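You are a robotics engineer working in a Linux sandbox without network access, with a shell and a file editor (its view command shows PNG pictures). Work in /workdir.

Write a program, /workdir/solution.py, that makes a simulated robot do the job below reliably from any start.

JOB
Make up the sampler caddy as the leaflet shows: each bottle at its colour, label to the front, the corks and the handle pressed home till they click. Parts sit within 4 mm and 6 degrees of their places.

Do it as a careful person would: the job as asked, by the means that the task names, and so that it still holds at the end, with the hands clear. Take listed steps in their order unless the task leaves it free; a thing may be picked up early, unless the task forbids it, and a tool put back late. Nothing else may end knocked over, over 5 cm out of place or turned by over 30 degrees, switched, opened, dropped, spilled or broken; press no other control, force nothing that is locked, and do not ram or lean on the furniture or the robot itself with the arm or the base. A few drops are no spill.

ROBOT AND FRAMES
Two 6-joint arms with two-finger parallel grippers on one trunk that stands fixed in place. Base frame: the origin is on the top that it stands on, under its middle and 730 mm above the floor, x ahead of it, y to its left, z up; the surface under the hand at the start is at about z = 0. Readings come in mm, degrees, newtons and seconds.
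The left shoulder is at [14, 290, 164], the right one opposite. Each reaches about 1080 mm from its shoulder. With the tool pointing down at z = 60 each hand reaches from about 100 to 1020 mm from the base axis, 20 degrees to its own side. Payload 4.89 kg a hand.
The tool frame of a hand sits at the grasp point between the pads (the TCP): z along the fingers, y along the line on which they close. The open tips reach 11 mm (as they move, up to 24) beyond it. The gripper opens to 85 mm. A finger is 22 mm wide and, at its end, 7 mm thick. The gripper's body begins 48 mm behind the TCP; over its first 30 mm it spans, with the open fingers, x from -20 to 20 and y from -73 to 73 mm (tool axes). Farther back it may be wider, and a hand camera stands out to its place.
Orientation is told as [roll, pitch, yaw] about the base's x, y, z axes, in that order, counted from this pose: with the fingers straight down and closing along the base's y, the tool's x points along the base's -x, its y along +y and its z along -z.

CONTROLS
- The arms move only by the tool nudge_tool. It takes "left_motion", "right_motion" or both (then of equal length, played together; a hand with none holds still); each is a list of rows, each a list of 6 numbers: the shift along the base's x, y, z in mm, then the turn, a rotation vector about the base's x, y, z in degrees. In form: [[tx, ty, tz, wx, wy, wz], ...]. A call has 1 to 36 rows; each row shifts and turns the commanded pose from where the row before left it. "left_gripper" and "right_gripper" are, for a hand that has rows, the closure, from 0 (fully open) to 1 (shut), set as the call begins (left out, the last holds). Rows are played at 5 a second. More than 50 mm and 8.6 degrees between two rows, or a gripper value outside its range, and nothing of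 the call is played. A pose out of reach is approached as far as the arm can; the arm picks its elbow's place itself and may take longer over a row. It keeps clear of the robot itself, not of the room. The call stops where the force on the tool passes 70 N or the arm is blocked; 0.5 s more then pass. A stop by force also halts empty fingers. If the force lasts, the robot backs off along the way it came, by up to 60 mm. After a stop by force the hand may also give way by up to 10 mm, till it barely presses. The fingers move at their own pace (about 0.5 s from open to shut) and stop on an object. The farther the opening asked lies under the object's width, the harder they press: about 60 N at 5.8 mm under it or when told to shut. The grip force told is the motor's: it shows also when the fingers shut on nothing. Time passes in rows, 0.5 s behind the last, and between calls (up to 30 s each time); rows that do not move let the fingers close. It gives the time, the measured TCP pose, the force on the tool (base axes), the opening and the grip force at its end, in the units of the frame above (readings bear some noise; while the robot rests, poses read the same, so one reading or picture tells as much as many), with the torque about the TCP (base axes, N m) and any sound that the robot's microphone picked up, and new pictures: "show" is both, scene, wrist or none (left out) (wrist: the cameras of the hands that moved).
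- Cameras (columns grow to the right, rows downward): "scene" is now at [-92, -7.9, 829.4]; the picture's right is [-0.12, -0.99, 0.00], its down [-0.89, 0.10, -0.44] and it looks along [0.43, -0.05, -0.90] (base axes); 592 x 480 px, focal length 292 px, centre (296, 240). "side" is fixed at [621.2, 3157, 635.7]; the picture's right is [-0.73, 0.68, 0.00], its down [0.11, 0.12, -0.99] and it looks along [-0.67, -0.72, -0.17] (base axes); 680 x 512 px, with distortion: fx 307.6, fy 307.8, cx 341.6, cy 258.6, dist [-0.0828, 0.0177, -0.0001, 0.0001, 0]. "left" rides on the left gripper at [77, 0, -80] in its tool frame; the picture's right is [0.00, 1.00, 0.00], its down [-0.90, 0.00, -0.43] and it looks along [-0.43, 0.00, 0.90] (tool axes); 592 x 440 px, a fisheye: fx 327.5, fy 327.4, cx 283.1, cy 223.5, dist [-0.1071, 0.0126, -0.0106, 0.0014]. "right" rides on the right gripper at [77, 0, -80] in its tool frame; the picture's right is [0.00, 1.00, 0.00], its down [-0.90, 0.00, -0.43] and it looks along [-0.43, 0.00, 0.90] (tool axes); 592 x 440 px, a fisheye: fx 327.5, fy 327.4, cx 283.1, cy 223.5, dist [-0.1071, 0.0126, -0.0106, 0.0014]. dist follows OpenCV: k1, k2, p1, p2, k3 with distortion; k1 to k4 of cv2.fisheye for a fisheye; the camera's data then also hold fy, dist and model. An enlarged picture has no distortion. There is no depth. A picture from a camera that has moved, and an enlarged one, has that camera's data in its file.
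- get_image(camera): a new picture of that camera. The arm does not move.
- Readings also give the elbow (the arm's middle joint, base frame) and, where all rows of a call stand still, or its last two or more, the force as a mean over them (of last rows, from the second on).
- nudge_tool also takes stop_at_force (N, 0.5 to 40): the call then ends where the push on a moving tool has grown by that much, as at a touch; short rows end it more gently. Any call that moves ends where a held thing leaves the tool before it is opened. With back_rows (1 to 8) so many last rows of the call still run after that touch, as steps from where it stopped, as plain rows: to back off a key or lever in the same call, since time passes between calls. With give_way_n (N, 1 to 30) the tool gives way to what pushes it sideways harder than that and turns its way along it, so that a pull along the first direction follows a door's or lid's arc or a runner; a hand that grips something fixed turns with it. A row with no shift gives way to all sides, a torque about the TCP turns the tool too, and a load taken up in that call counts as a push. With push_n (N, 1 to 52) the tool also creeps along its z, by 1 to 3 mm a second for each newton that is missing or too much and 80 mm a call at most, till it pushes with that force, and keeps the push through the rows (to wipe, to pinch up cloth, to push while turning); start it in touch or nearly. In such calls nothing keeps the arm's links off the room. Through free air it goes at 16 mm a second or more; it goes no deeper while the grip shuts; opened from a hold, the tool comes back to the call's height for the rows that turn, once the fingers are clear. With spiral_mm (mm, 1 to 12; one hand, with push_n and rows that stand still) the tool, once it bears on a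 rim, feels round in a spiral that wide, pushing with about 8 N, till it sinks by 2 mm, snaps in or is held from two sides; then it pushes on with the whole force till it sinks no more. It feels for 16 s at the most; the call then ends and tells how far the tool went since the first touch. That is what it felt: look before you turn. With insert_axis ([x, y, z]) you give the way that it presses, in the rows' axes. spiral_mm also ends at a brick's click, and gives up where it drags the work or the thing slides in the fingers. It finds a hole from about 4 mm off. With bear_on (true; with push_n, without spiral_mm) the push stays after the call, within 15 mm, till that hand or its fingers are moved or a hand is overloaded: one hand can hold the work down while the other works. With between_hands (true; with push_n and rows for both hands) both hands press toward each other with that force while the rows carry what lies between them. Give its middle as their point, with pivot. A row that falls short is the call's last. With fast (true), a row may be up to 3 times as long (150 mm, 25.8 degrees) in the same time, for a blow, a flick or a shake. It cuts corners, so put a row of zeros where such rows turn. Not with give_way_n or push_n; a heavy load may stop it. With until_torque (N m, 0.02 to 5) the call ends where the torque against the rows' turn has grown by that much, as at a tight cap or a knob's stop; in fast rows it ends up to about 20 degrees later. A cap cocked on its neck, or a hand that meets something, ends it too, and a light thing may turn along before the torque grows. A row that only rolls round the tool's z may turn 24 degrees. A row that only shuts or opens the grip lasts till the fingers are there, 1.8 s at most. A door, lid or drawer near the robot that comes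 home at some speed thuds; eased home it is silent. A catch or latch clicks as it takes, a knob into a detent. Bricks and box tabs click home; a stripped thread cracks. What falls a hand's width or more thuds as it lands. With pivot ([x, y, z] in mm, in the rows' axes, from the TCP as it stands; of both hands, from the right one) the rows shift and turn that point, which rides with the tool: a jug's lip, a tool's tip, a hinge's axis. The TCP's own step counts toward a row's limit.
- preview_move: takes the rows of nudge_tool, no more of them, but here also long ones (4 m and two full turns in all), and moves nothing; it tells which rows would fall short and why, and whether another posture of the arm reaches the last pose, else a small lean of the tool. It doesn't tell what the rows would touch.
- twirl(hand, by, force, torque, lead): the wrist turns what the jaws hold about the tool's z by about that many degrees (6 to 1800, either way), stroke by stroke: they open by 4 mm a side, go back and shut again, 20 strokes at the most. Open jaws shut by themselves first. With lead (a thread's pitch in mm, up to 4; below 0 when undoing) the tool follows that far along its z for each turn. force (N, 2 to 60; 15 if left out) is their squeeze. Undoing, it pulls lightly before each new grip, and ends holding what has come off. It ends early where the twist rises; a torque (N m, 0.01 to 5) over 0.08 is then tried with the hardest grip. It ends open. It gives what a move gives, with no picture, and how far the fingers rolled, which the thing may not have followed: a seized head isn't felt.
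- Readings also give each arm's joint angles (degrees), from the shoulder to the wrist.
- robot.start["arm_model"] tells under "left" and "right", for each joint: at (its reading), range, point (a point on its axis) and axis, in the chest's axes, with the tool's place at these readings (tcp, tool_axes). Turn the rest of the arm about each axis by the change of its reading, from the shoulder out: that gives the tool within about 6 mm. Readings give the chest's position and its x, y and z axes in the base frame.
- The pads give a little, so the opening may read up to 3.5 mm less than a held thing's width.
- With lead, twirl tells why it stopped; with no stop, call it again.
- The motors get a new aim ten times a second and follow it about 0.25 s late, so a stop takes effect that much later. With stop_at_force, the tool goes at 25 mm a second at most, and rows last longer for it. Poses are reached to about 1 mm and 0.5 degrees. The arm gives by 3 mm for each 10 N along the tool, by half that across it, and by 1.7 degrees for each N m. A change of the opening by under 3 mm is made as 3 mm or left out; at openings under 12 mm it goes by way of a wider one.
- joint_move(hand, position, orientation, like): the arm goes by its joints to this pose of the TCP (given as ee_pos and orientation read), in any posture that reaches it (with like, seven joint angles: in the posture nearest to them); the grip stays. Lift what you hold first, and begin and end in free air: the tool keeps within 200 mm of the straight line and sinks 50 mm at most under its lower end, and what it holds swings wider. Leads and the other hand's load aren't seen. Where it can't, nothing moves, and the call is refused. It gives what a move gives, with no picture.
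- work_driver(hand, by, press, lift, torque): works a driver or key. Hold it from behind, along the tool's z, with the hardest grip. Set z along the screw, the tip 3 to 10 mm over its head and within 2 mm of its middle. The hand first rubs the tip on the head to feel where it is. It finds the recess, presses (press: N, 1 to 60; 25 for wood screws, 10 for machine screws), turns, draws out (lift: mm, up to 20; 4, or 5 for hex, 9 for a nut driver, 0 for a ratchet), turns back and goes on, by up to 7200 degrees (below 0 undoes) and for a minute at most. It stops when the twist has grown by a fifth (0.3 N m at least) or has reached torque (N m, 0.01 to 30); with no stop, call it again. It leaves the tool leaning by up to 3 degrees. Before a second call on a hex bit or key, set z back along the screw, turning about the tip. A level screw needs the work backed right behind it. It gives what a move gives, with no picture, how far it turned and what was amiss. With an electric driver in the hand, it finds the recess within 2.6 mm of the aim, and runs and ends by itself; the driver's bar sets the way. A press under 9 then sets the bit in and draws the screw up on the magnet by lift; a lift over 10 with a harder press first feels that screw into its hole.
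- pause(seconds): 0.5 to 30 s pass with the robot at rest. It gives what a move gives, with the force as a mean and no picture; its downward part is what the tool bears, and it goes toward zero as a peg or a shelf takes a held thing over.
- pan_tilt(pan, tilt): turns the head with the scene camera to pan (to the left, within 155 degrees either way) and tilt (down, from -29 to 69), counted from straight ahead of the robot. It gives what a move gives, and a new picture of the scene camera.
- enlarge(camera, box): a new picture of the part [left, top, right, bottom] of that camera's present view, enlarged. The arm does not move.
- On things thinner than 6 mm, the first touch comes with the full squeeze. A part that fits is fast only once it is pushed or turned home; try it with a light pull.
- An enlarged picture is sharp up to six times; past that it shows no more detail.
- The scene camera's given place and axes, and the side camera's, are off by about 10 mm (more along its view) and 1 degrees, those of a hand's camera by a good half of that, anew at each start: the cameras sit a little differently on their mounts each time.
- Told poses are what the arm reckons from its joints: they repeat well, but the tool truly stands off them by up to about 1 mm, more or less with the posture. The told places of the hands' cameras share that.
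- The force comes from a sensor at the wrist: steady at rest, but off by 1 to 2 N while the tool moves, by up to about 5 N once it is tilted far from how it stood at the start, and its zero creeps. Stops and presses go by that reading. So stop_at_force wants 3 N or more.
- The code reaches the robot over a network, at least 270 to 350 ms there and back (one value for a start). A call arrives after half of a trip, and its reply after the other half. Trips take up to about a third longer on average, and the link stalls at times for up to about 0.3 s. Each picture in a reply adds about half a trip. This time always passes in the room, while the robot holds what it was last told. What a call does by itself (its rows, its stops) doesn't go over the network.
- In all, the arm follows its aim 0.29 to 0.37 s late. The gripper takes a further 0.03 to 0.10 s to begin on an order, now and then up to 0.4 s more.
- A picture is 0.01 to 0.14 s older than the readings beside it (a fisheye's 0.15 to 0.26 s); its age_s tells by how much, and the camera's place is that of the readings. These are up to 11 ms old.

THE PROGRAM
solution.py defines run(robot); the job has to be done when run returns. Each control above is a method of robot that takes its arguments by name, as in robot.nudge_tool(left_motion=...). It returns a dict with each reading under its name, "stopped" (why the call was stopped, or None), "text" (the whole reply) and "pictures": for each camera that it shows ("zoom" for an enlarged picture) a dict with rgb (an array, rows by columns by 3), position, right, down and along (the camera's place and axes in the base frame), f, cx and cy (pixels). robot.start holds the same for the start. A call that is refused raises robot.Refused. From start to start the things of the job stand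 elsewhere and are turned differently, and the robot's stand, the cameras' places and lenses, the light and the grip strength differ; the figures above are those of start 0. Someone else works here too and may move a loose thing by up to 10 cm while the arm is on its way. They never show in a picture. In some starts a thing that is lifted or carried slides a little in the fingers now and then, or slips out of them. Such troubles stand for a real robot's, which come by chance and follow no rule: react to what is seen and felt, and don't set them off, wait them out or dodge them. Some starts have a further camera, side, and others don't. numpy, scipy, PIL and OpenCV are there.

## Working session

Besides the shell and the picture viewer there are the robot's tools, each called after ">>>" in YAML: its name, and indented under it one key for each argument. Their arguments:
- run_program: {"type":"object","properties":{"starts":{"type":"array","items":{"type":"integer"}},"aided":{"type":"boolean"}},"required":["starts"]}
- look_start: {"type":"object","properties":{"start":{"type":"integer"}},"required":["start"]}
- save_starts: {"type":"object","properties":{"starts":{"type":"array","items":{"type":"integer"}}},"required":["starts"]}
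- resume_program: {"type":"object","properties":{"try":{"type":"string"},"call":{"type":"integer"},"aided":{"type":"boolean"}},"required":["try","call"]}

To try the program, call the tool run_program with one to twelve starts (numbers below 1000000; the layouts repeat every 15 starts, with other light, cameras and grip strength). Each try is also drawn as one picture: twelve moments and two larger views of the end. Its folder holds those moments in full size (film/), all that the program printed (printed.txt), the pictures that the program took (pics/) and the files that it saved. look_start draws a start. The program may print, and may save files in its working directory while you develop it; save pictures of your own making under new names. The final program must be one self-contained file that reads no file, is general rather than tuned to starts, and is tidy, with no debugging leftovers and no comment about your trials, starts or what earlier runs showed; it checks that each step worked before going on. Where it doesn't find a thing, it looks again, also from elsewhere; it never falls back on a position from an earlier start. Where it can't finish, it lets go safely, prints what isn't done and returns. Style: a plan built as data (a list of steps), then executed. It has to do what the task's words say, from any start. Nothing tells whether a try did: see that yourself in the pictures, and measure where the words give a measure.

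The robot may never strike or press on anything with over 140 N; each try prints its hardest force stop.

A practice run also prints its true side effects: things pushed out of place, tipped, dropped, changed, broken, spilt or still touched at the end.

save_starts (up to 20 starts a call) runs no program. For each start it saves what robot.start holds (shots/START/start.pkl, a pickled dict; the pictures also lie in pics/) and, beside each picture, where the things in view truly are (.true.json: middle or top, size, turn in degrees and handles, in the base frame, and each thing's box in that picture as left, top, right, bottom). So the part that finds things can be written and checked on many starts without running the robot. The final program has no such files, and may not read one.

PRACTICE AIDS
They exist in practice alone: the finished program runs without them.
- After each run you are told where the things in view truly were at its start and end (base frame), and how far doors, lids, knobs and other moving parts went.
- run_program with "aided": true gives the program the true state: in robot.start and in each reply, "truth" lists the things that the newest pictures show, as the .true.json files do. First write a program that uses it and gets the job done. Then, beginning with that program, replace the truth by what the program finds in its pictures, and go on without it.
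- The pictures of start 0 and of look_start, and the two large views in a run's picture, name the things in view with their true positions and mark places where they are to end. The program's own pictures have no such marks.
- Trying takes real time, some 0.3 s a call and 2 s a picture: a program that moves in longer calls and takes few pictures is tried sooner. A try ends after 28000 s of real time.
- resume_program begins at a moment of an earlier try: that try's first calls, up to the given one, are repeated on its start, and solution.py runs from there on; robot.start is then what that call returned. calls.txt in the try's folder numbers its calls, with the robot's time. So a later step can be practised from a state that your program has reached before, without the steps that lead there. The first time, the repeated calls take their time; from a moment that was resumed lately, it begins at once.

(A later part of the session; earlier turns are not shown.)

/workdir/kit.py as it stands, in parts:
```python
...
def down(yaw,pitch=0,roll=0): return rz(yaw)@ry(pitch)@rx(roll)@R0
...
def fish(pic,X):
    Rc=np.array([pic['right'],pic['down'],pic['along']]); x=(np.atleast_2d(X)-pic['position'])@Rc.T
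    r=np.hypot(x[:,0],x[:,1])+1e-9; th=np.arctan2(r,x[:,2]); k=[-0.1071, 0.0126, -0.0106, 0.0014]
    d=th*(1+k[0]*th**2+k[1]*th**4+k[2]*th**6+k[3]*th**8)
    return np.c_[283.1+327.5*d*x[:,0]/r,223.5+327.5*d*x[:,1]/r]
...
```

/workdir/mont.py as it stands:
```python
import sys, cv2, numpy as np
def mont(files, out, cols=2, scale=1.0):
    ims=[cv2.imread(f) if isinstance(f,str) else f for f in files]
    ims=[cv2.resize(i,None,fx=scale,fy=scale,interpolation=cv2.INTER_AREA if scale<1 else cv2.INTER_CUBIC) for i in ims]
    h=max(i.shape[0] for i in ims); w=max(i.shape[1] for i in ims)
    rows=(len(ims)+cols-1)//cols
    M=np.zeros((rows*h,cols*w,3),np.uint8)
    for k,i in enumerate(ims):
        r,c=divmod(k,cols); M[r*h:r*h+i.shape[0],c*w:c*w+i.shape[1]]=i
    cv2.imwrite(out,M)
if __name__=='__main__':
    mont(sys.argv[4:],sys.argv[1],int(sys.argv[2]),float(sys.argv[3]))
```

View /workdir/tmp/a.png

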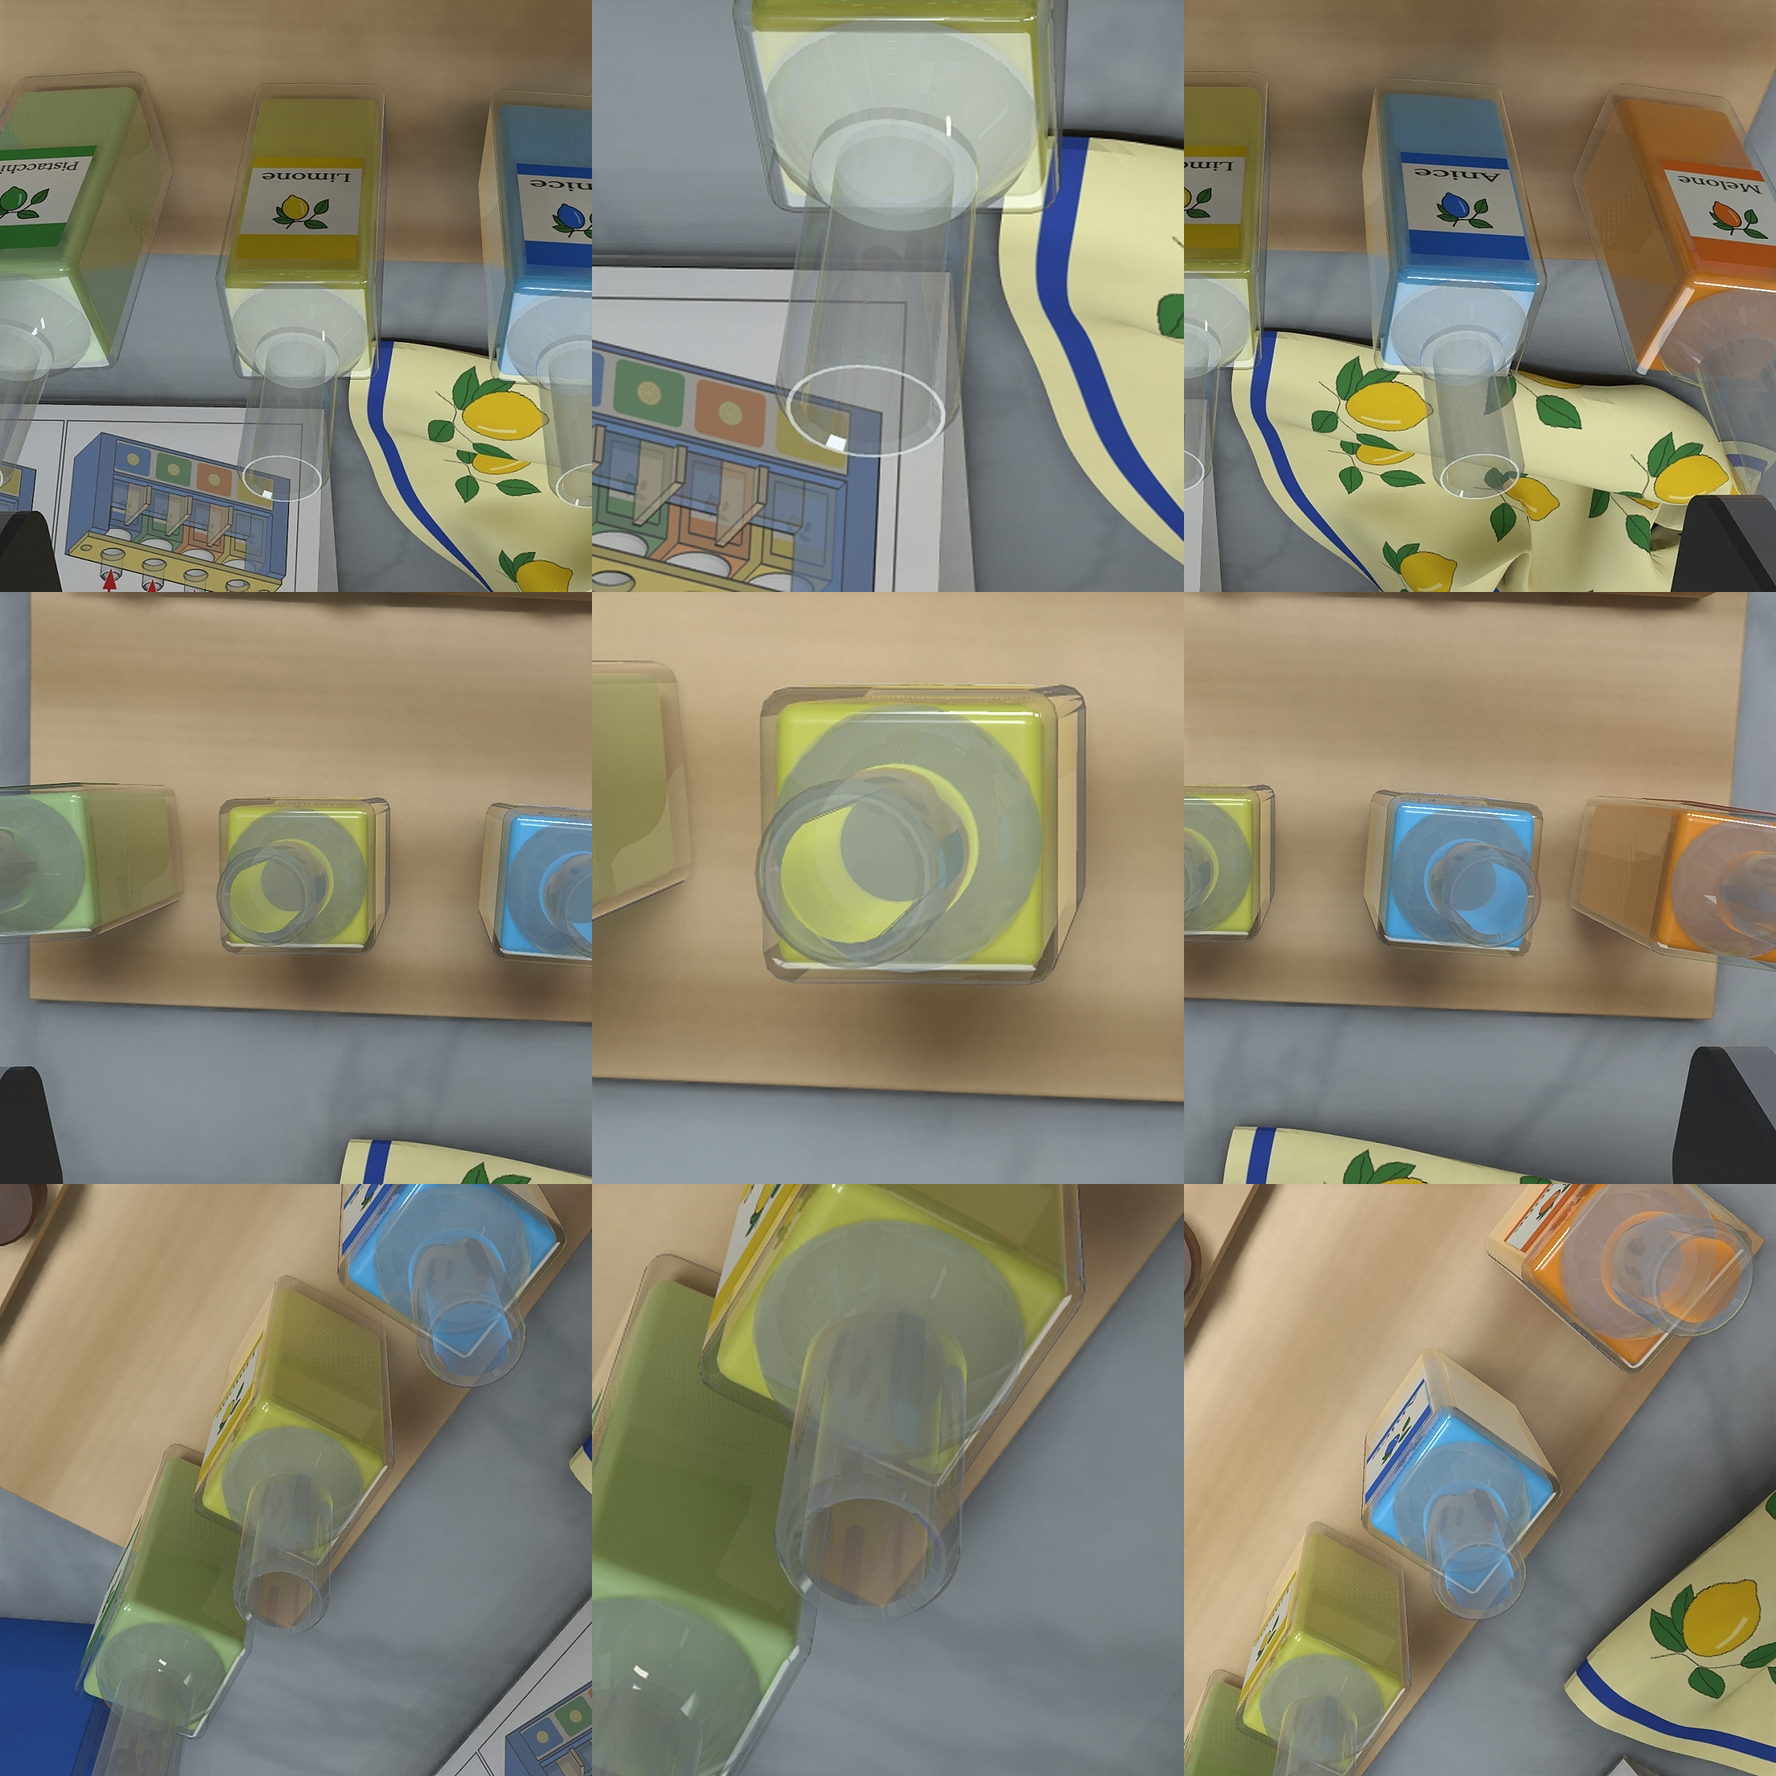

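View /workdir/tmp/b.png

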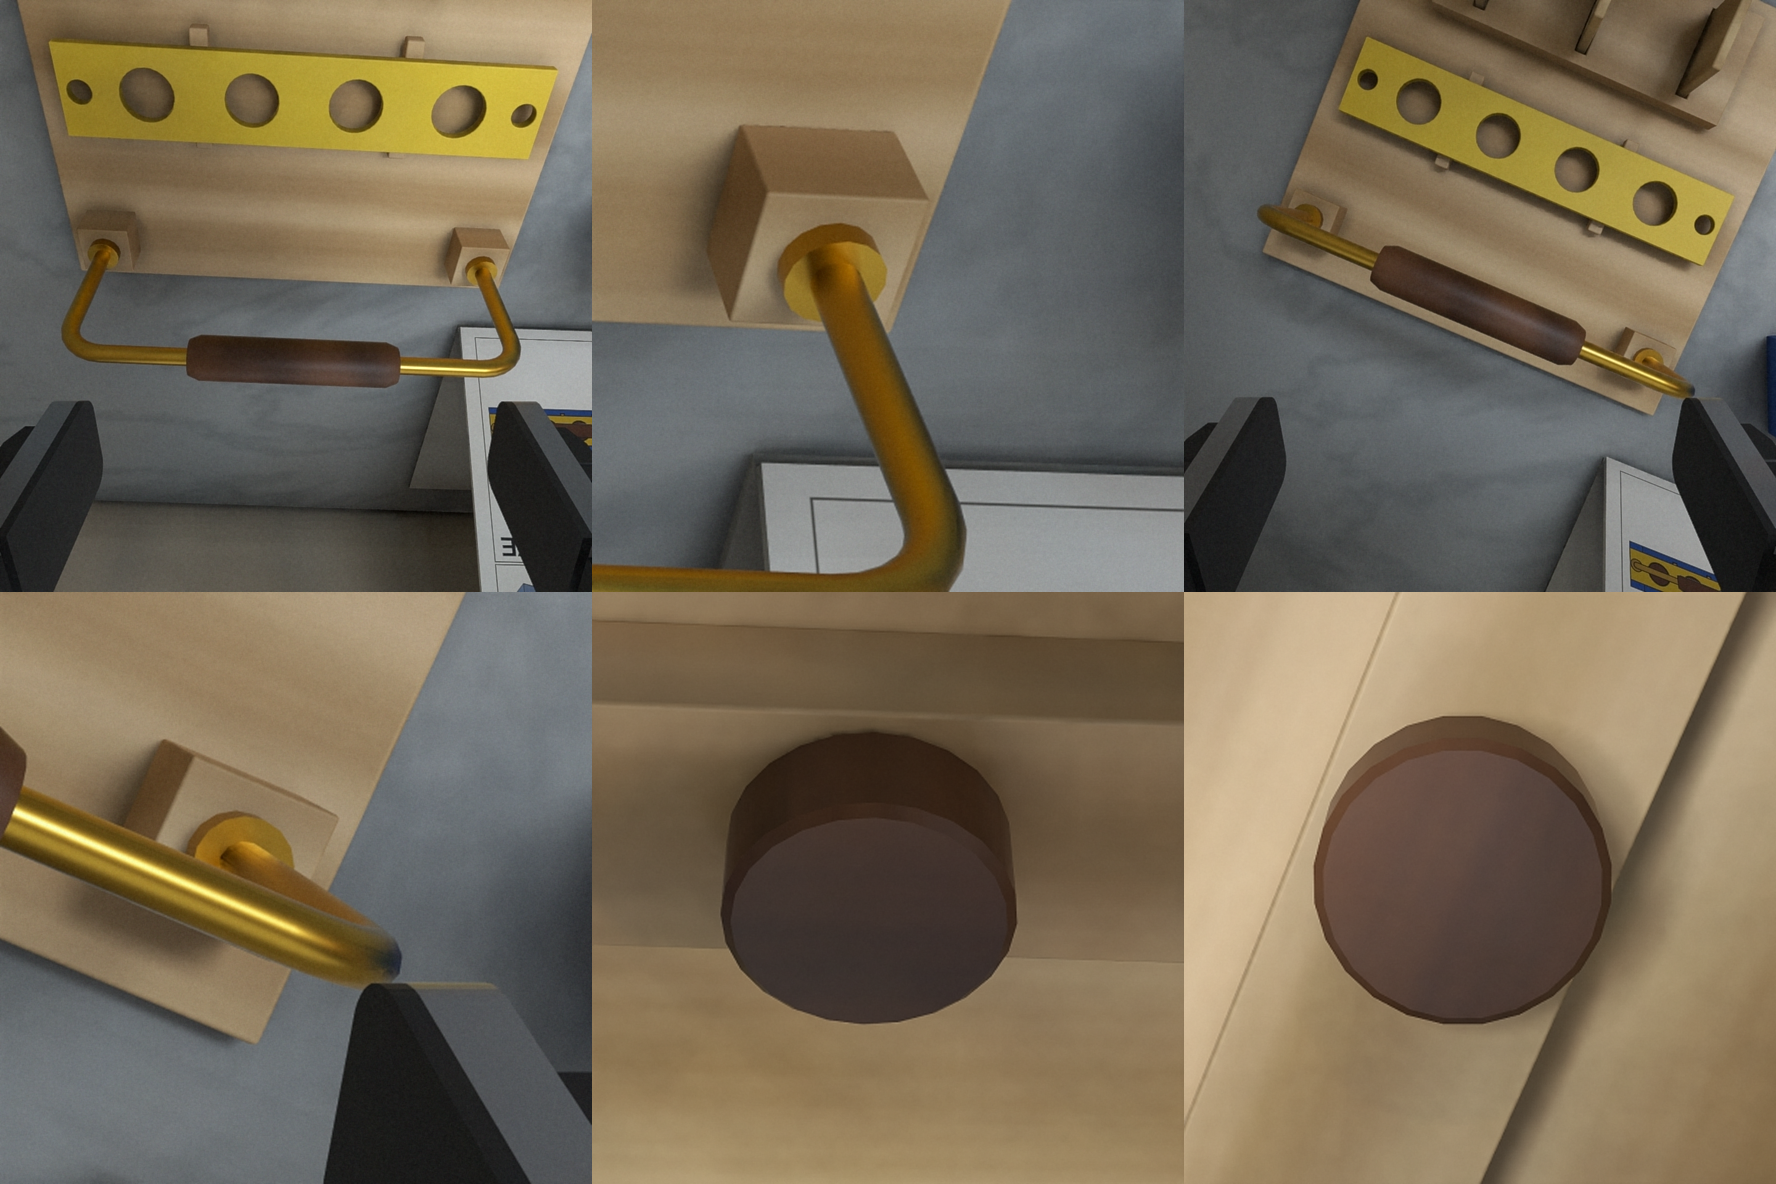

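View /workdir/tmp/c.png

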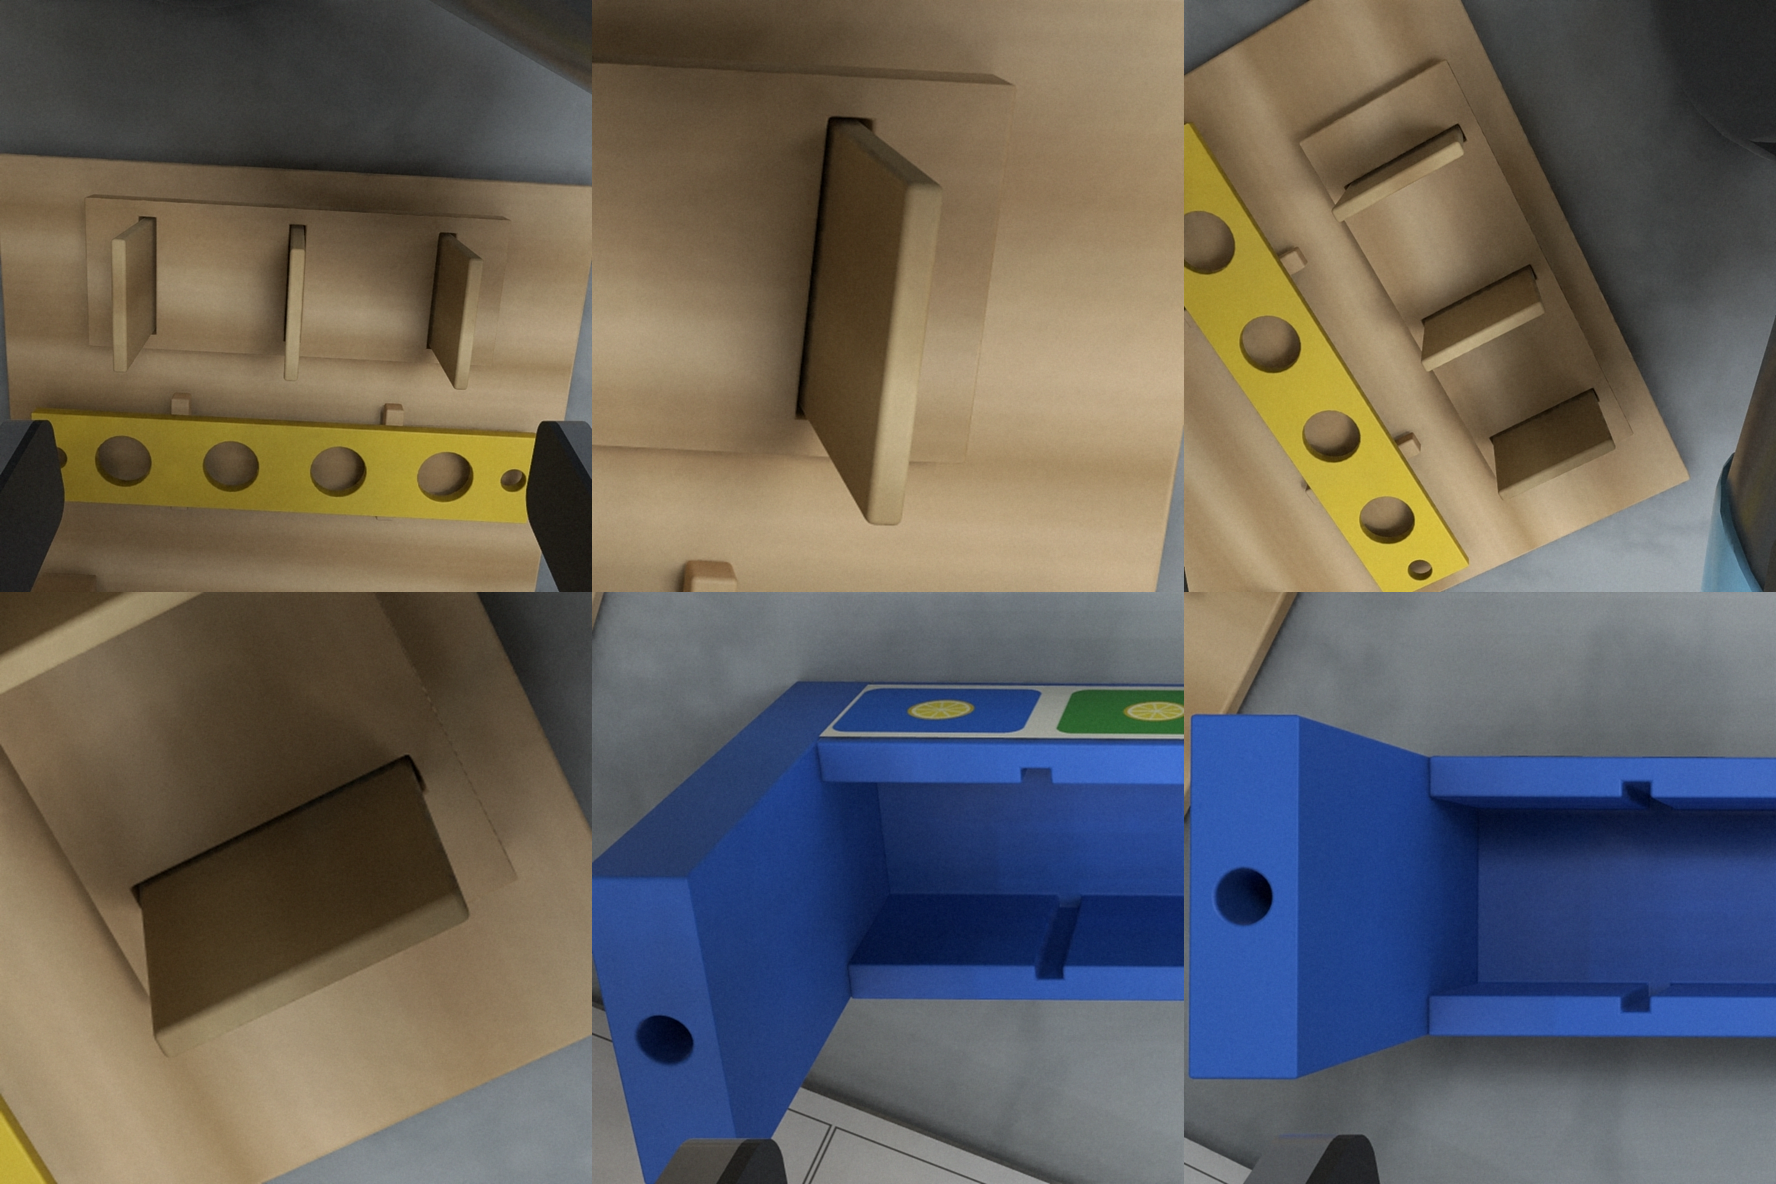

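```bash
cd /workdir; mkdir -p src; cat > src/10_geometry.py <<'EOF'
import itertools

import cv2
import numpy as np
from scipy.spatial.transform import Rotation

# ---------------------------------------------------------------- geometry (mm, degrees)

EX, EY, EZ = np.eye(3)


def unit(v):
    v = np.asarray(v, float)
    return v / np.maximum(np.linalg.norm(v, axis=-1, keepdims=True), 1e-9)


def wrap(angle, period=360.0):
    return (angle + period / 2) % period - period / 2


def turn(axis, angle):
    return Rotation.from_rotvec(unit(axis) * angle, degrees=True).as_matrix()


def frame(position=(0, 0, 0), axes=None):
    pose = np.eye(4)
    pose[:3, 3] = position
    if axes is not None:
        pose[:3, :3] = axes
    return pose


def upright(x, y, z, yaw=0.0):
    return frame((x, y, z), turn(EZ, yaw))


def twist(step):
    return frame(step[:3], Rotation.from_rotvec(step[3:], degrees=True).as_matrix())


def untwist(pose):
    return np.r_[pose[:3, 3], Rotation.from_matrix(pose[:3, :3]).as_rotvec(degrees=True)]


def inverse(pose):
    return frame(-pose[:3, :3].T @ pose[:3, 3], pose[:3, :3].T)


def apply(pose, points):
    return np.asarray(points, float) @ pose[:3, :3].T + pose[:3, 3]


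def shifted(pose, offset):
    return frame(pose[:3, 3] + offset, pose[:3, :3])


def heading(vector):
    return np.degrees(np.arctan2(vector[1], vector[0]))


def angle_between(a, b):
    return np.degrees(np.arccos(np.clip(unit(a) @ unit(b), -1, 1)))


def pointing_down(yaw, pitch=0.0):
    """Tool axes; at yaw 0 the hand camera is on the robot's side, at pitch 25 it looks straight down."""
    return turn(EZ, yaw) @ turn(EY, pitch) @ np.diag([-1.0, 1.0, -1.0])


class Shape:
    """A part as short pieces of visible edge, and the solids that hide edges."""

    def __init__(self, spacing):
        self.spacing = spacing
        self.points, self.spans = np.zeros((0, 3)), np.zeros((0, 3))
        self.radii, self.facing = np.zeros(0), np.zeros((0, 3))
        self.boxes, self.rods = [], []

    def pieces(self, length):
        return max(1, int(round(length / self.spacing)))

    def add(self, points, spans, radius=0.0, facing=(0, 0, 0)):
        self.points = np.vstack([self.points, points])
        self.spans = np.vstack([self.spans, np.broadcast_to(spans, points.shape)])
        self.facing = np.vstack([self.facing, np.broadcast_to(facing, points.shape)])
        self.radii = np.r_[self.radii, np.full(len(points), radius)]

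    def line(self, a, b, **options):
        a, b = np.array(a, float), np.array(b, float)
        n = self.pieces(np.linalg.norm(b - a))
        self.add(a + np.outer((np.arange(n) + 0.5) / n, b - a), (b - a) / n * 0.4, **options)

    def path(self, corners, closed=False, **options):
        for a, b in zip(corners, corners[1:] + (corners[:1] if closed else [])):
            self.line(a, b, **options)

    def ring(self, centre, radius, axis=EZ, count=20):
        u = unit(np.cross(axis, EY if abs(axis[1]) < 0.9 else EX))
        v = np.cross(axis, u)
        a = np.arange(count)[:, None] * 2 * np.pi / count
        self.add(np.add(centre, radius * (np.cos(a) * u + np.sin(a) * v)),
                 (np.cos(a) * v - np.sin(a) * u) * radius * 0.1)

    def rod(self, a, b, radius, solid=True):
        """A cylinder: its two outlines follow the eye."""
        self.line(a, b, radius=radius)
        self.line(a, b, radius=-radius)
        if solid:
            self.rods.append((np.array(a, float), np.array(b, float), radius))

    def solid(self, a, b):
        self.boxes.append((np.minimum(a, b).astype(float), np.maximum(a, b).astype(float)))

    def box(self, low, high, solid=True):
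        for corner in itertools.product(*zip(low, high)):
            for k in range(3):
                if corner[k] == low[k]:
                    self.line(corner, corner[:k] + (high[k],) + corner[k + 1:])
        if solid:
            self.solid(low, high)

    def outline(self, eye):
        return self.points + unit(np.cross(self.spans, self.points - eye)) * self.radii[:, None]

    def hides(self, eye, points, margin=-0.35):
        """Which points lie behind this shape's solids, grown by margin."""
        rays = points - eye
        rays = np.where(np.abs(rays) < 1e-9, 1e-9, rays)
        hidden = np.zeros(len(points), bool)
        for low, high in self.boxes:
            a, b = (low - margin - eye) / rays, (high + margin - eye) / rays
            enter, leave = np.minimum(a, b).max(1), np.maximum(a, b).min(1)
            hidden |= (enter < leave) & (enter < 1) & (leave > 0)
        for start, end, radius in self.rods:
            axis, length = unit(end - start), np.linalg.norm(end - start)
            along, height = rays @ axis + 1e-9, (eye - start) @ axis
            across, offset = rays - np.outer(along, axis), eye - start - height * axis
            square = (across ** 2).sum(1) + 1e-9
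            middle = -(across @ offset) / square
            gap = middle ** 2 - (offset @ offset - (radius + margin) ** 2) / square
            half = np.sqrt(np.maximum(gap, 0))
            a, b = (-margin - height) / along, (length + margin - height) / along
            enter = np.maximum(middle - half, np.minimum(a, b))
            leave = np.minimum(middle + half, np.maximum(a, b))
            hidden |= (gap > 0) & (enter < leave) & (enter < 1) & (leave > 0)
        return hidden


class Body:
    """Anything with a pose. That of a held part counts from the tool frame of its hand."""

    def __init__(self, shape=None, pose=None, hand=None):
        self.shape, self.hand = shape, hand
        self.pose = np.eye(4) if pose is None else pose

EOF
cat > src/20_vision.py <<'EOF'

# ---------------------------------------------------------------- pictures and model fitting

CAMERA_LEAN = 25.46
CAMERA = frame((77.0, 0.0, -80.0), turn(EY, -CAMERA_LEAN) @ turn(EZ, 90))


def fingertip(opening):
    """How far the finger tips reach beyond the TCP at this opening."""
    return float(np.interp(opening, [0, 20, 30, 42, 55, 70, 85], [24.0, 23.8, 23.0, 21.6, 19.4, 15.8, 11.0]))


def gripper_shape(opening):
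    shape, tip = Shape(1), fingertip(opening)
    for side in (-1, 1):
        inner = side * opening / 2
        shape.solid((-11.5, inner, tip - 38), (11.5, inner + side * 8, tip))
        shape.solid((-9, inner + side * 7, tip - 45), (9, inner + side * 15, tip - 8))
        shape.solid((-18, inner + side * 2, -70), (18, inner + side * 31, tip - 34))
    shape.solid((-20, -40, -110), (20, 40, -48))
    return shape


class View:
    """One picture of a hand camera."""

    def __init__(self, picture, mount, opening, hand=None):
        self.picture, self.mount, self.hand = picture, mount, hand
        self.rgb = picture["rgb"]
        self.size = np.array(self.rgb.shape[1::-1])
        axes = np.column_stack([picture["right"], picture["down"], picture["along"]])
        self.told = frame(picture["position"], Rotation.from_matrix(axes).as_matrix())
        self.tool = self.told @ inverse(CAMERA)
        self.slack = Body()
        self.gripper = gripper_shape(opening)
        self.focal = np.array([picture["f"], picture.get("fy", picture["f"])])
        self.centre = np.array([picture["cx"], picture["cy"]])
        self.fisheye = picture["dist"] if picture.get("model") == "fisheye" else None
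        self.log = cv2.GaussianBlur(np.log(self.rgb.astype(np.float32) + 25), (0, 0), 0.7)

    def camera(self):
        return self.told @ self.slack.pose @ self.mount.pose

    def place(self, body):
        """The body's pose in the camera's frame."""
        if body.hand is None:
            return inverse(self.camera()) @ body.pose
        if body.hand is self.hand:
            return inverse(CAMERA @ self.mount.pose) @ body.pose
        return inverse(self.camera()) @ body.hand.pose @ body.pose

    def bend(self, angle):
        return angle * np.polyval(np.r_[self.fisheye[::-1], 1], angle ** 2)

    def pixels(self, points):
        """Project points given in the camera's frame."""
        if self.fisheye is None:
            return points[..., :2] / np.maximum(points[..., 2:], 1.0) * self.focal + self.centre
        radius = np.linalg.norm(points[..., :2], axis=-1, keepdims=True) + 1e-9
        angle = np.minimum(np.arctan2(radius, points[..., 2:]), 1.4)
        return points[..., :2] / radius * self.bend(angle) * self.focal + self.centre

    def project(self, points):
        return self.pixels(apply(inverse(self.camera()), points))

    def rays(self, pixels):
        flat = (np.asarray(pixels, float) - self.centre) / self.focal
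        if self.fisheye is not None:
            radius, angles = np.linalg.norm(flat, axis=-1, keepdims=True) + 1e-9, np.linspace(0, 1.35, 200)
            flat = flat / radius * np.tan(np.interp(radius, self.bend(angles), angles))
        return unit(np.concatenate([flat, np.ones_like(flat[..., :1])], -1)) @ self.camera()[:3, :3].T

    def on_level(self, pixels, height):
        eye, rays = self.camera()[:3, 3], self.rays(pixels)
        return eye + rays * (height - eye[2]) / np.minimum(rays[..., 2:], -0.05)

    def inside(self, pixels, border=3):
        good = ((pixels > border) & (pixels < self.size - 1 - border)).all(-1)
        if self.fisheye is not None:
            good &= np.linalg.norm(pixels - self.centre, axis=-1) < 315
        return good

    def clear(self, points, others=(), own=None):
        """Which points (camera frame) are in the picture and hidden by nothing."""
        mount = CAMERA @ self.mount.pose
        good = self.inside(self.pixels(points)) & (points[:, 2] > 20)
        good &= ~self.gripper.hides(mount[:3, 3], apply(mount, points), 0.5)
        for other in others:
            if other is not own:
                back = inverse(self.place(other))
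                good &= ~other.shape.hides(back[:3, 3], apply(back, points), 0.4)
        return good

    def sample(self, image, pixels):
        flat = pixels.reshape(-1, pixels.shape[-2], 2).astype(np.float32)
        values = cv2.remap(image, flat[..., 0], flat[..., 1], cv2.INTER_LINEAR, borderMode=cv2.BORDER_REPLICATE)
        return values.reshape(pixels.shape[:-1] + image.shape[2:])


class Edges:
    """The visible edges of one body in one view, with the picture's contrast across each of them."""

    def __init__(self, view, body, others, reach):
        self.view, self.body = view, body
        shape, place = body.shape, view.place(body)
        eye = inverse(place)[:3, 3]
        points = shape.outline(eye)
        seen = ~shape.hides(eye, points) & view.clear(apply(place, points), others, body)
        seen &= (unit(eye - points) * shape.facing).sum(1) >= 0.12 * shape.facing.any(1)
        seen &= np.linalg.norm(np.cross(unit(eye - points), unit(shape.spans)), axis=1) > 0.15
        self.index, self.points = np.flatnonzero(seen), points[seen]
        self.count = len(self.index)
        if not self.count:
            return
        local = apply(place, self.points)
        self.pixels = view.pixels(local)
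        span = view.pixels(apply(place, self.points + shape.spans[seen])) - self.pixels
        self.normals = unit(span[:, ::-1] * [1, -1])
        slope = [((view.pixels(local + 0.1 * e) - self.pixels) * self.normals).sum(1) * 10 for e in np.eye(3)]
        self.slope, self.local = np.column_stack(slope), local
        self.scale = np.linalg.norm(self.slope, axis=1)
        self.reach = int(np.clip(np.ceil(reach * np.median(self.scale)), 4, 110))
        across = np.arange(-self.reach - 1, self.reach + 2)
        grid = (self.pixels[:, None, None] + np.linspace(-1, 1, 7)[None, :, None, None] * span[:, None, None]
                + across[None, None, :, None] * self.normals[:, None, None])
        profile = view.sample(view.log, grid).mean(1)
        self.contrast = np.linalg.norm(profile[:, 2:] - profile[:, :-2], axis=2) / 2
        self.find_peaks()

    def find_peaks(self):
        left, middle, right = self.contrast[:, :-2], self.contrast[:, 1:-1], self.contrast[:, 2:]
        floor = max(0.008, 2.2 * np.percentile(self.contrast, 30))
        peak = (middle >= left) & (middle > right) & (middle > floor)
        fine = 0.5 * (left - right) / np.minimum(left - 2 * middle + right, -1e-9)
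        self.offsets = np.arange(1 - self.reach, self.reach) + np.clip(fine, -0.5, 0.5)
        self.strength = np.where(peak, middle / (middle + 3 * floor), 0)

    def jacobian(self, block):
        """Pixels across each edge for each mm and degree of a block's pose; None if they don't follow it."""
        view = self.view
        if block is self.body:
            slope = self.slope @ view.place(self.body)[:3, :3]
            return np.c_[slope, np.radians(np.cross(self.points, slope))]
        rides = self.body.hand is not None and self.body.hand is view.hand
        if block is view.mount or (block is view.slack and not rides):
            return -np.c_[self.slope, np.radians(np.cross(self.local, self.slope))]
        return None

    def match(self, expected, spread):
        """Each edge's likeliest place near the expected offset, and how far it is to be trusted."""
        sigma = np.maximum(spread * self.scale, 0.7)[:, None]
        weights = self.strength * np.exp(-0.5 * ((self.offsets - expected[:, None]) / sigma) ** 2)
        rows, best = np.arange(self.count), weights.argmax(1)
        return self.offsets[rows, best], weights[rows, best]

    def score_table(self, spread):
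        sigma = max(spread * np.median(self.scale), 0.8)
        table, width = np.zeros_like(self.strength), int(2.5 * sigma)
        padded = np.pad(self.strength, ((0, 0), (width, width)))
        for k in range(2 * width + 1):
            table = np.maximum(table, padded[:, k:k + table.shape[1]] * np.exp(-0.5 * ((k - width) / sigma) ** 2))
        return np.pad(table, ((0, 0), (1, 1)))


def edges_of(views, bodies, others, reach):
    found = [Edges(view, body, list(bodies) + list(others), reach) for view in views for body in bodies]
    return [edges for edges in found if edges.count]


def search(views, body, ranges, others=(), spread=0.8):
    """Move the body to where its edges match best, within ranges (mm and degrees, its own axes)."""
    ranges = np.array(ranges, float)
    lever = np.abs(body.shape.points).max()
    found = edges_of(views, [body], others, ranges[:3].max() * 1.2 + np.radians(ranges[3:].max()) * lever + 2)
    if not found:
        return
    random, best = np.random.default_rng(0), np.zeros((1, 6))
    for share, width, count in ((1, 2, 6000), (0.25, 1.4, 3000), (0.08, 1, 2000)):
        steps = best[random.integers(len(best), size=count)] + random.uniform(-1, 1, (count, 6)) * ranges * share
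        steps = np.clip(np.vstack([best, steps]), -ranges, ranges)
        scores = np.zeros(len(steps))
        for edges in found:
            table = edges.score_table(spread * width)
            column = np.rint(steps @ edges.jacobian(body).T).astype(int) + edges.reach
            scores += table[np.arange(edges.count), np.clip(column, 0, 2 * edges.reach)].sum(1)
        best = steps[np.argsort(-scores)[:20]]
    body.pose = body.pose @ twist(best[0])


def refine(views, bodies, freedom, others=(), spreads=(1.2, 0.6, 0.3, 0.2)):
    """Least squares on matched edges. freedom: (body or mount, expected pose, its standard deviations)."""
    prior = np.concatenate([1 / np.square(sigma) for _, _, sigma in freedom])
    for spread in spreads:
        found = edges_of(views, bodies, others, 3 * spread + 1)
        slopes = []
        for edges in found:
            parts = [edges.jacobian(block) for block, _, _ in freedom]
            slopes.append(np.hstack([np.zeros((edges.count, 6)) if part is None else part for part in parts]))
        away = np.concatenate([untwist(inverse(expected) @ block.pose) for block, expected, _ in freedom])
        step = np.zeros(len(prior))
        for _ in range(6):
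            normal, pull = np.diag(prior), -prior * away
            for edges, slope in zip(found, slopes):
                offsets, weights = edges.match(slope @ step, spread)
                weights = weights / (0.6 ** 2 + (0.25 * edges.scale) ** 2)
                normal += slope.T @ (slope * weights[:, None])
                pull += slope.T @ (weights * offsets)
            step = np.linalg.solve(normal, pull)
        for k, (block, _, _) in enumerate(freedom):
            block.pose = block.pose @ twist(step[6 * k:6 * k + 6])


def support(views, body, others=(), tolerance=0.5):
    """The share of the body's visible edges that the pictures show where they should be."""
    hits = total = 0
    for edges in edges_of(views, [body], others, 4):
        near = np.abs(edges.offsets) < np.maximum(tolerance * edges.scale, 1.0)[:, None]
        hits += np.minimum((edges.strength * near).max(1) / 0.4, 1).sum()
        total += edges.count
    return hits / max(total, 8)

EOF
cat > dev.py <<'EOF'
import pickle, glob, sys, os
from mont import mont
for _f in sorted(glob.glob('/workdir/src/*.py')):
    exec(compile(open(_f).read(),_f,'exec'))
np.set_printoptions(precision=2,suppress=True,linewidth=170)
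def draw(view,bodies,others=(),scale=1,tol=0.5,gr=False):
    im=cv2.cvtColor(view.rgb,cv2.COLOR_RGB2BGR); im=cv2.resize(im,None,fx=scale,fy=scale,interpolation=cv2.INTER_CUBIC)
    for e in edges_of([view],bodies,others,3):
        near=np.abs(e.offsets)<np.maximum(tol*e.scale,1.0)[:,None]; ok=(e.strength*near).max(1)>0
        for p,n,o in zip(e.pixels,e.normals,ok):
            t=np.array([-n[1],n[0]])*2; q=lambda x:tuple(int(v) for v in np.rint(((x+.5)*scale-.5)*16))
            cv2.line(im,q(p-t),q(p+t),(0,255,0) if o else (0,0,255),1,cv2.LINE_AA,4)
    if gr:
        yy,xx=np.mgrid[0:view.size[1]:6,0:view.size[0]:6]; px=np.c_[xx.ravel(),yy.ravel()]
        X=view.rays(px)@view.camera()[:3,:3]*400
        for p in px[~view.clear(X)]: cv2.circle(im,(int(p[0]*scale),int(p[1]*scale)),1,(255,0,255),-1)
    return im
def measure(views,build,dims,bodies,freedom,free_dims,others=(),spreads=(2,1.5,1,.7,.5,.3,.2,.15,.15),sig=3.):
    """fit dims of a shape together with poses"""
    memo=[]; orig=Shape.pieces; state={'k':0}
    def pieces(self,length):
        if state['k']>=len(memo): memo.append(orig(self,length))
        state['k']+=1; return memo[state['k']-1]
    def make(d):
        state['k']=0; Shape.pieces=pieces
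        try: return build(**d)
        finally: Shape.pieces=orig
    d0=dict(dims); dims=dict(dims)
    prior=np.r_[np.concatenate([1/np.square(s) for _,_,s in freedom]),np.full(len(free_dims),1/sig**2)]
    for spread in spreads:
        sh=make(dims)
        for b in bodies: b.shape=sh
        alts=[make({**dims,k:dims[k]+.05}) for k in free_dims]
        found=edges_of(views,bodies,others,3*spread+1); slopes=[]
        for e in found:
            parts=[e.jacobian(b) for b,_,_ in freedom]; pl=e.view.place(e.body); eye=inverse(pl)[:3,3]
            ex=[((a.outline(eye)[e.index]-e.points)*20*(e.slope@pl[:3,:3])).sum(1)[:,None] for a in alts]
            slopes.append(np.hstack([np.zeros((e.count,6)) if p is None else p for p in parts]+ex))
        away=np.r_[np.concatenate([untwist(inverse(x)@b.pose) for b,x,_ in freedom]),[dims[k]-d0[k] for k in free_dims]]
        step=np.zeros(len(prior))
        for _ in range(8):
            N=np.diag(prior); pull=-prior*away
            for e,s in zip(found,slopes):
                o,w=e.match(s@step,spread); w=w/(.36+(.15*e.scale)**2); N+=s.T@(s*w[:,None]); pull+=s.T@(w*o)
            step=np.linalg.solve(N,pull)
        for k,(b,_,_) in enumerate(freedom): b.pose=b.pose@twist(step[6*k:6*k+6])
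        for k,s in zip(free_dims,step[6*len(freedom):]): dims[k]+=s
    sd=np.sqrt(np.diag(np.linalg.inv(N)))[6*len(freedom):]
    print('  '.join(f'{k}={dims[k]:.2f}({s:.2f})' for k,s in zip(free_dims,sd)))
    for b in bodies: b.shape=make(dims)
    return dims
EOF
cat > m1.py <<'EOF'
from dev import *
log=pickle.load(open('runs/005_start0/log.pkl','rb'))
M={'left':Body(),'right':Body()}
V=[View(l['pic'],M[l['hand']],85) for l in log]
d=np.array([untwist(inverse(frame(l['p'],l['R']))@v.tool) for l,v in zip(log,V)]); print('tool from cam',d.mean(0),d.std(0),np.median(d,0))
def caddy(L,W,Li,H,hw,Wi,fl,sw,sd,P,hx,hr,z0,z1,lx):
    s=Shape(6)
    for k in (-1,1):
        s.path([(k*L,-W,H),(k*L,W,H),(k*Li,W,H),(k*Li,-W,H)],closed=True); s.ring((k*hx,0,H),hr,count=12)
        s.solid((k*Li,-W,0),(k*L,W,H)); s.line((k*L,-W,0),(k*L,W,0)); s.line((k*Li,-Wi,fl),(k*Li,Wi,fl))
        s.solid((-Li,k*(Wi+sd),0),(Li,k*W,hw)); s.line((-L,k*W,0),(L,k*W,0)); s.line((-Li,k*W,hw),(Li,k*W,hw))
        for j in (-1,1):
            s.line((k*L,j*W,0),(k*L,j*W,H)); s.line((k*Li,j*W,hw),(k*Li,j*W,H))
        xs=[-Li,-P-sw,-P+sw,-sw,sw,P-sw,P+sw,Li]
        for a,b in zip(xs[::2],xs[1::2]):
            s.line((a,k*Wi,hw),(b,k*Wi,hw)); s.line((a,k*Wi,fl),(b,k*Wi,fl)); s.solid((a,k*Wi,0),(b,k*W,hw))
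        for x in (-P,0,P):
            s.path([(x-sw,k*Wi,hw),(x-sw,k*(Wi+sd),hw),(x+sw,k*(Wi+sd),hw),(x+sw,k*Wi,hw)])
    s.solid((-Li,-W,0),(Li,W,fl))
    s.path([(-lx,-W-.2,z0),(lx,-W-.2,z0),(lx,-W-.2,z1),(-lx,-W-.2,z1)],closed=True,facing=-EY)
    return s
dims=dict(L=109.5,W=30,Li=91.5,H=112,hw=40,Wi=21,fl=6,sw=3.2,sd=3.5,P=47,hx=101,hr=4.7,z0=3,z1=37,lx=91)
cv=[v for v,l in zip(V,log) if l['tag']=='caddy' and v is not V[17]]
C=Body(caddy(**dims),upright(359,-109,0,-66)); C0=C.pose.copy()
for v in cv:
    b=Body(C.shape,C0.copy()); 
    if v.focal[0]<800:
        search([v],b,[8,8,6,1,1,2]); refine([v],[b],[(b,b.pose,[5,5,5,1,1,1])]); print(v.focal[0],untwist(inverse(C0)@b.pose),support([v],b))
fr=[(C,C0,[2,2,.3,.05,.05,1])]+[(m,np.eye(4),[5,5,5,.6,.6,.6]) for m in M.values()]+[(v.slack,np.eye(4),[.3,.3,.3,.05,.05,.05]) for v in cv]
refine(cv,[C],fr,spreads=(5,4,3,2,1))
dims=measure(cv,caddy,dims,[C],fr,list(dims))
print(untwist(C.pose),{k:untwist(m.pose) for k,m in M.items()})
for v in cv: print(untwist(v.slack.pose),round(support([v],C),2))
mont([draw(v,[C],gr=(i==0)) for i,v in enumerate([cv[0],cv[3],cv[4],cv[7],cv[10],cv[15]])],'tmp/a.png',3)
pickle.dump({k:m.pose for k,m in M.items()},open('tmp/mounts0.pkl','wb'))
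EOF
time python3 m1.py
```

```text
tool from cam [-0.73  0.1  -0.5  -0.02 -0.02  0.03] [0.4  0.52 0.41 0.03 0.03 0.03] [-0.9  -0.13 -0.31 -0.01 -0.02  0.03]
564.3 [ 1.45 -3.65  1.23  0.19 -0.48 -0.12] 0.65181154
561.2 [ 1.52 -4.01  3.34 -0.68 -0.37  0.02] 0.6666667
562.9 [ 5.31  1.9   2.55  0.2  -0.92 -0.15] 0.7089109
561.5 [ 0.38  7.24 -4.81  1.34  0.03 -0.48] 0.6042426
564.8 [ 0.17  2.91 -6.46  0.27 -0.02 -0.52] 0.61747843
563.9 [-2.57  0.72 -5.23 -0.32 -0.03 -0.58] 0.67143357
562.2 [ 4.22  0.49 -5.92 -0.24 -0.68 -0.46] 0.6962025
561.5 [ 2.45 -1.99 -0.45 -0.13  0.06 -0.66] 0.72708416
L=110.52(0.77)  W=30.18(0.21)  Li=92.70(0.65)  H=110.81(0.75)  hw=43.01(0.31)  Wi=21.61(0.15)  fl=4.91(0.18)  sw=3.16(0.04)  sd=3.38(0.05)  P=47.53(0.33)  hx=101.59(0.71)  hr=4.69(0.04)  z0=4.11(0.19)  z1=39.58(0.30)  lx=92.97(0.65)
[ 360.22 -108.78    0.23    0.01   -0.05  -66.59] {'left': array([ 0.12,  1.23,  1.63, -0.53,  0.15,  0.59]), 'right': array([ 0.75,  0.64, -7.8 ,  0.56, -0.15,  0.05])}
[-0.09  0.19  0.02  0.03  0.01 -0.01] 0.95
[ 0.04  0.31 -0.04 -0.09  0.    0.03] 0.98
[ 0.05 -0.49  0.03  0.06 -0.01 -0.02] 0.97
[ 0.09 -0.17 -0.2   0.05  0.02 -0.  ] 0.92
[ 0.12 -0.21 -0.16  0.04  0.    0.  ] 0.97
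[-0.   -0.18 -0.2   0.05  0.02 -0.02] 0.98
[-0.06  0.07 -0.1  -0.05 -0.02  0.02] 0.98
[-0.2   0.13 -0.01  0.   -0.02 -0.01] 0.99
[-0.07  0.15  0.01 -0.01 -0.02  0.01] 1.0
[ 0.18  0.18  0.11 -0.03 -0.01 -0.03] 0.97
[0.02 0.12 0.43 0.   0.   0.  ] 0.99
[-0.02  0.18  0.2  -0.03  0.01 -0.01] 1.0
[-0.11  0.01 -0.11 -0.01  0.03  0.01] 0.96
[-0.02  0.01 -0.04 -0.01 -0.01  0.01] 1.0
[-0.06 -0.05  0.19  0.03  0.   -0.01] 0.99
[ 0.11 -0.12  0.02 -0.03 -0.01  0.01] 0.99
[-0.06 -0.07 -0.12 -0.    0.01  0.02] 1.0
[ 0.08 -0.05 -0.05 -0.01 -0.03 -0.  ] 1.0
real	0m3.486s
user	0m5.328s
sys	0m0.468s
```

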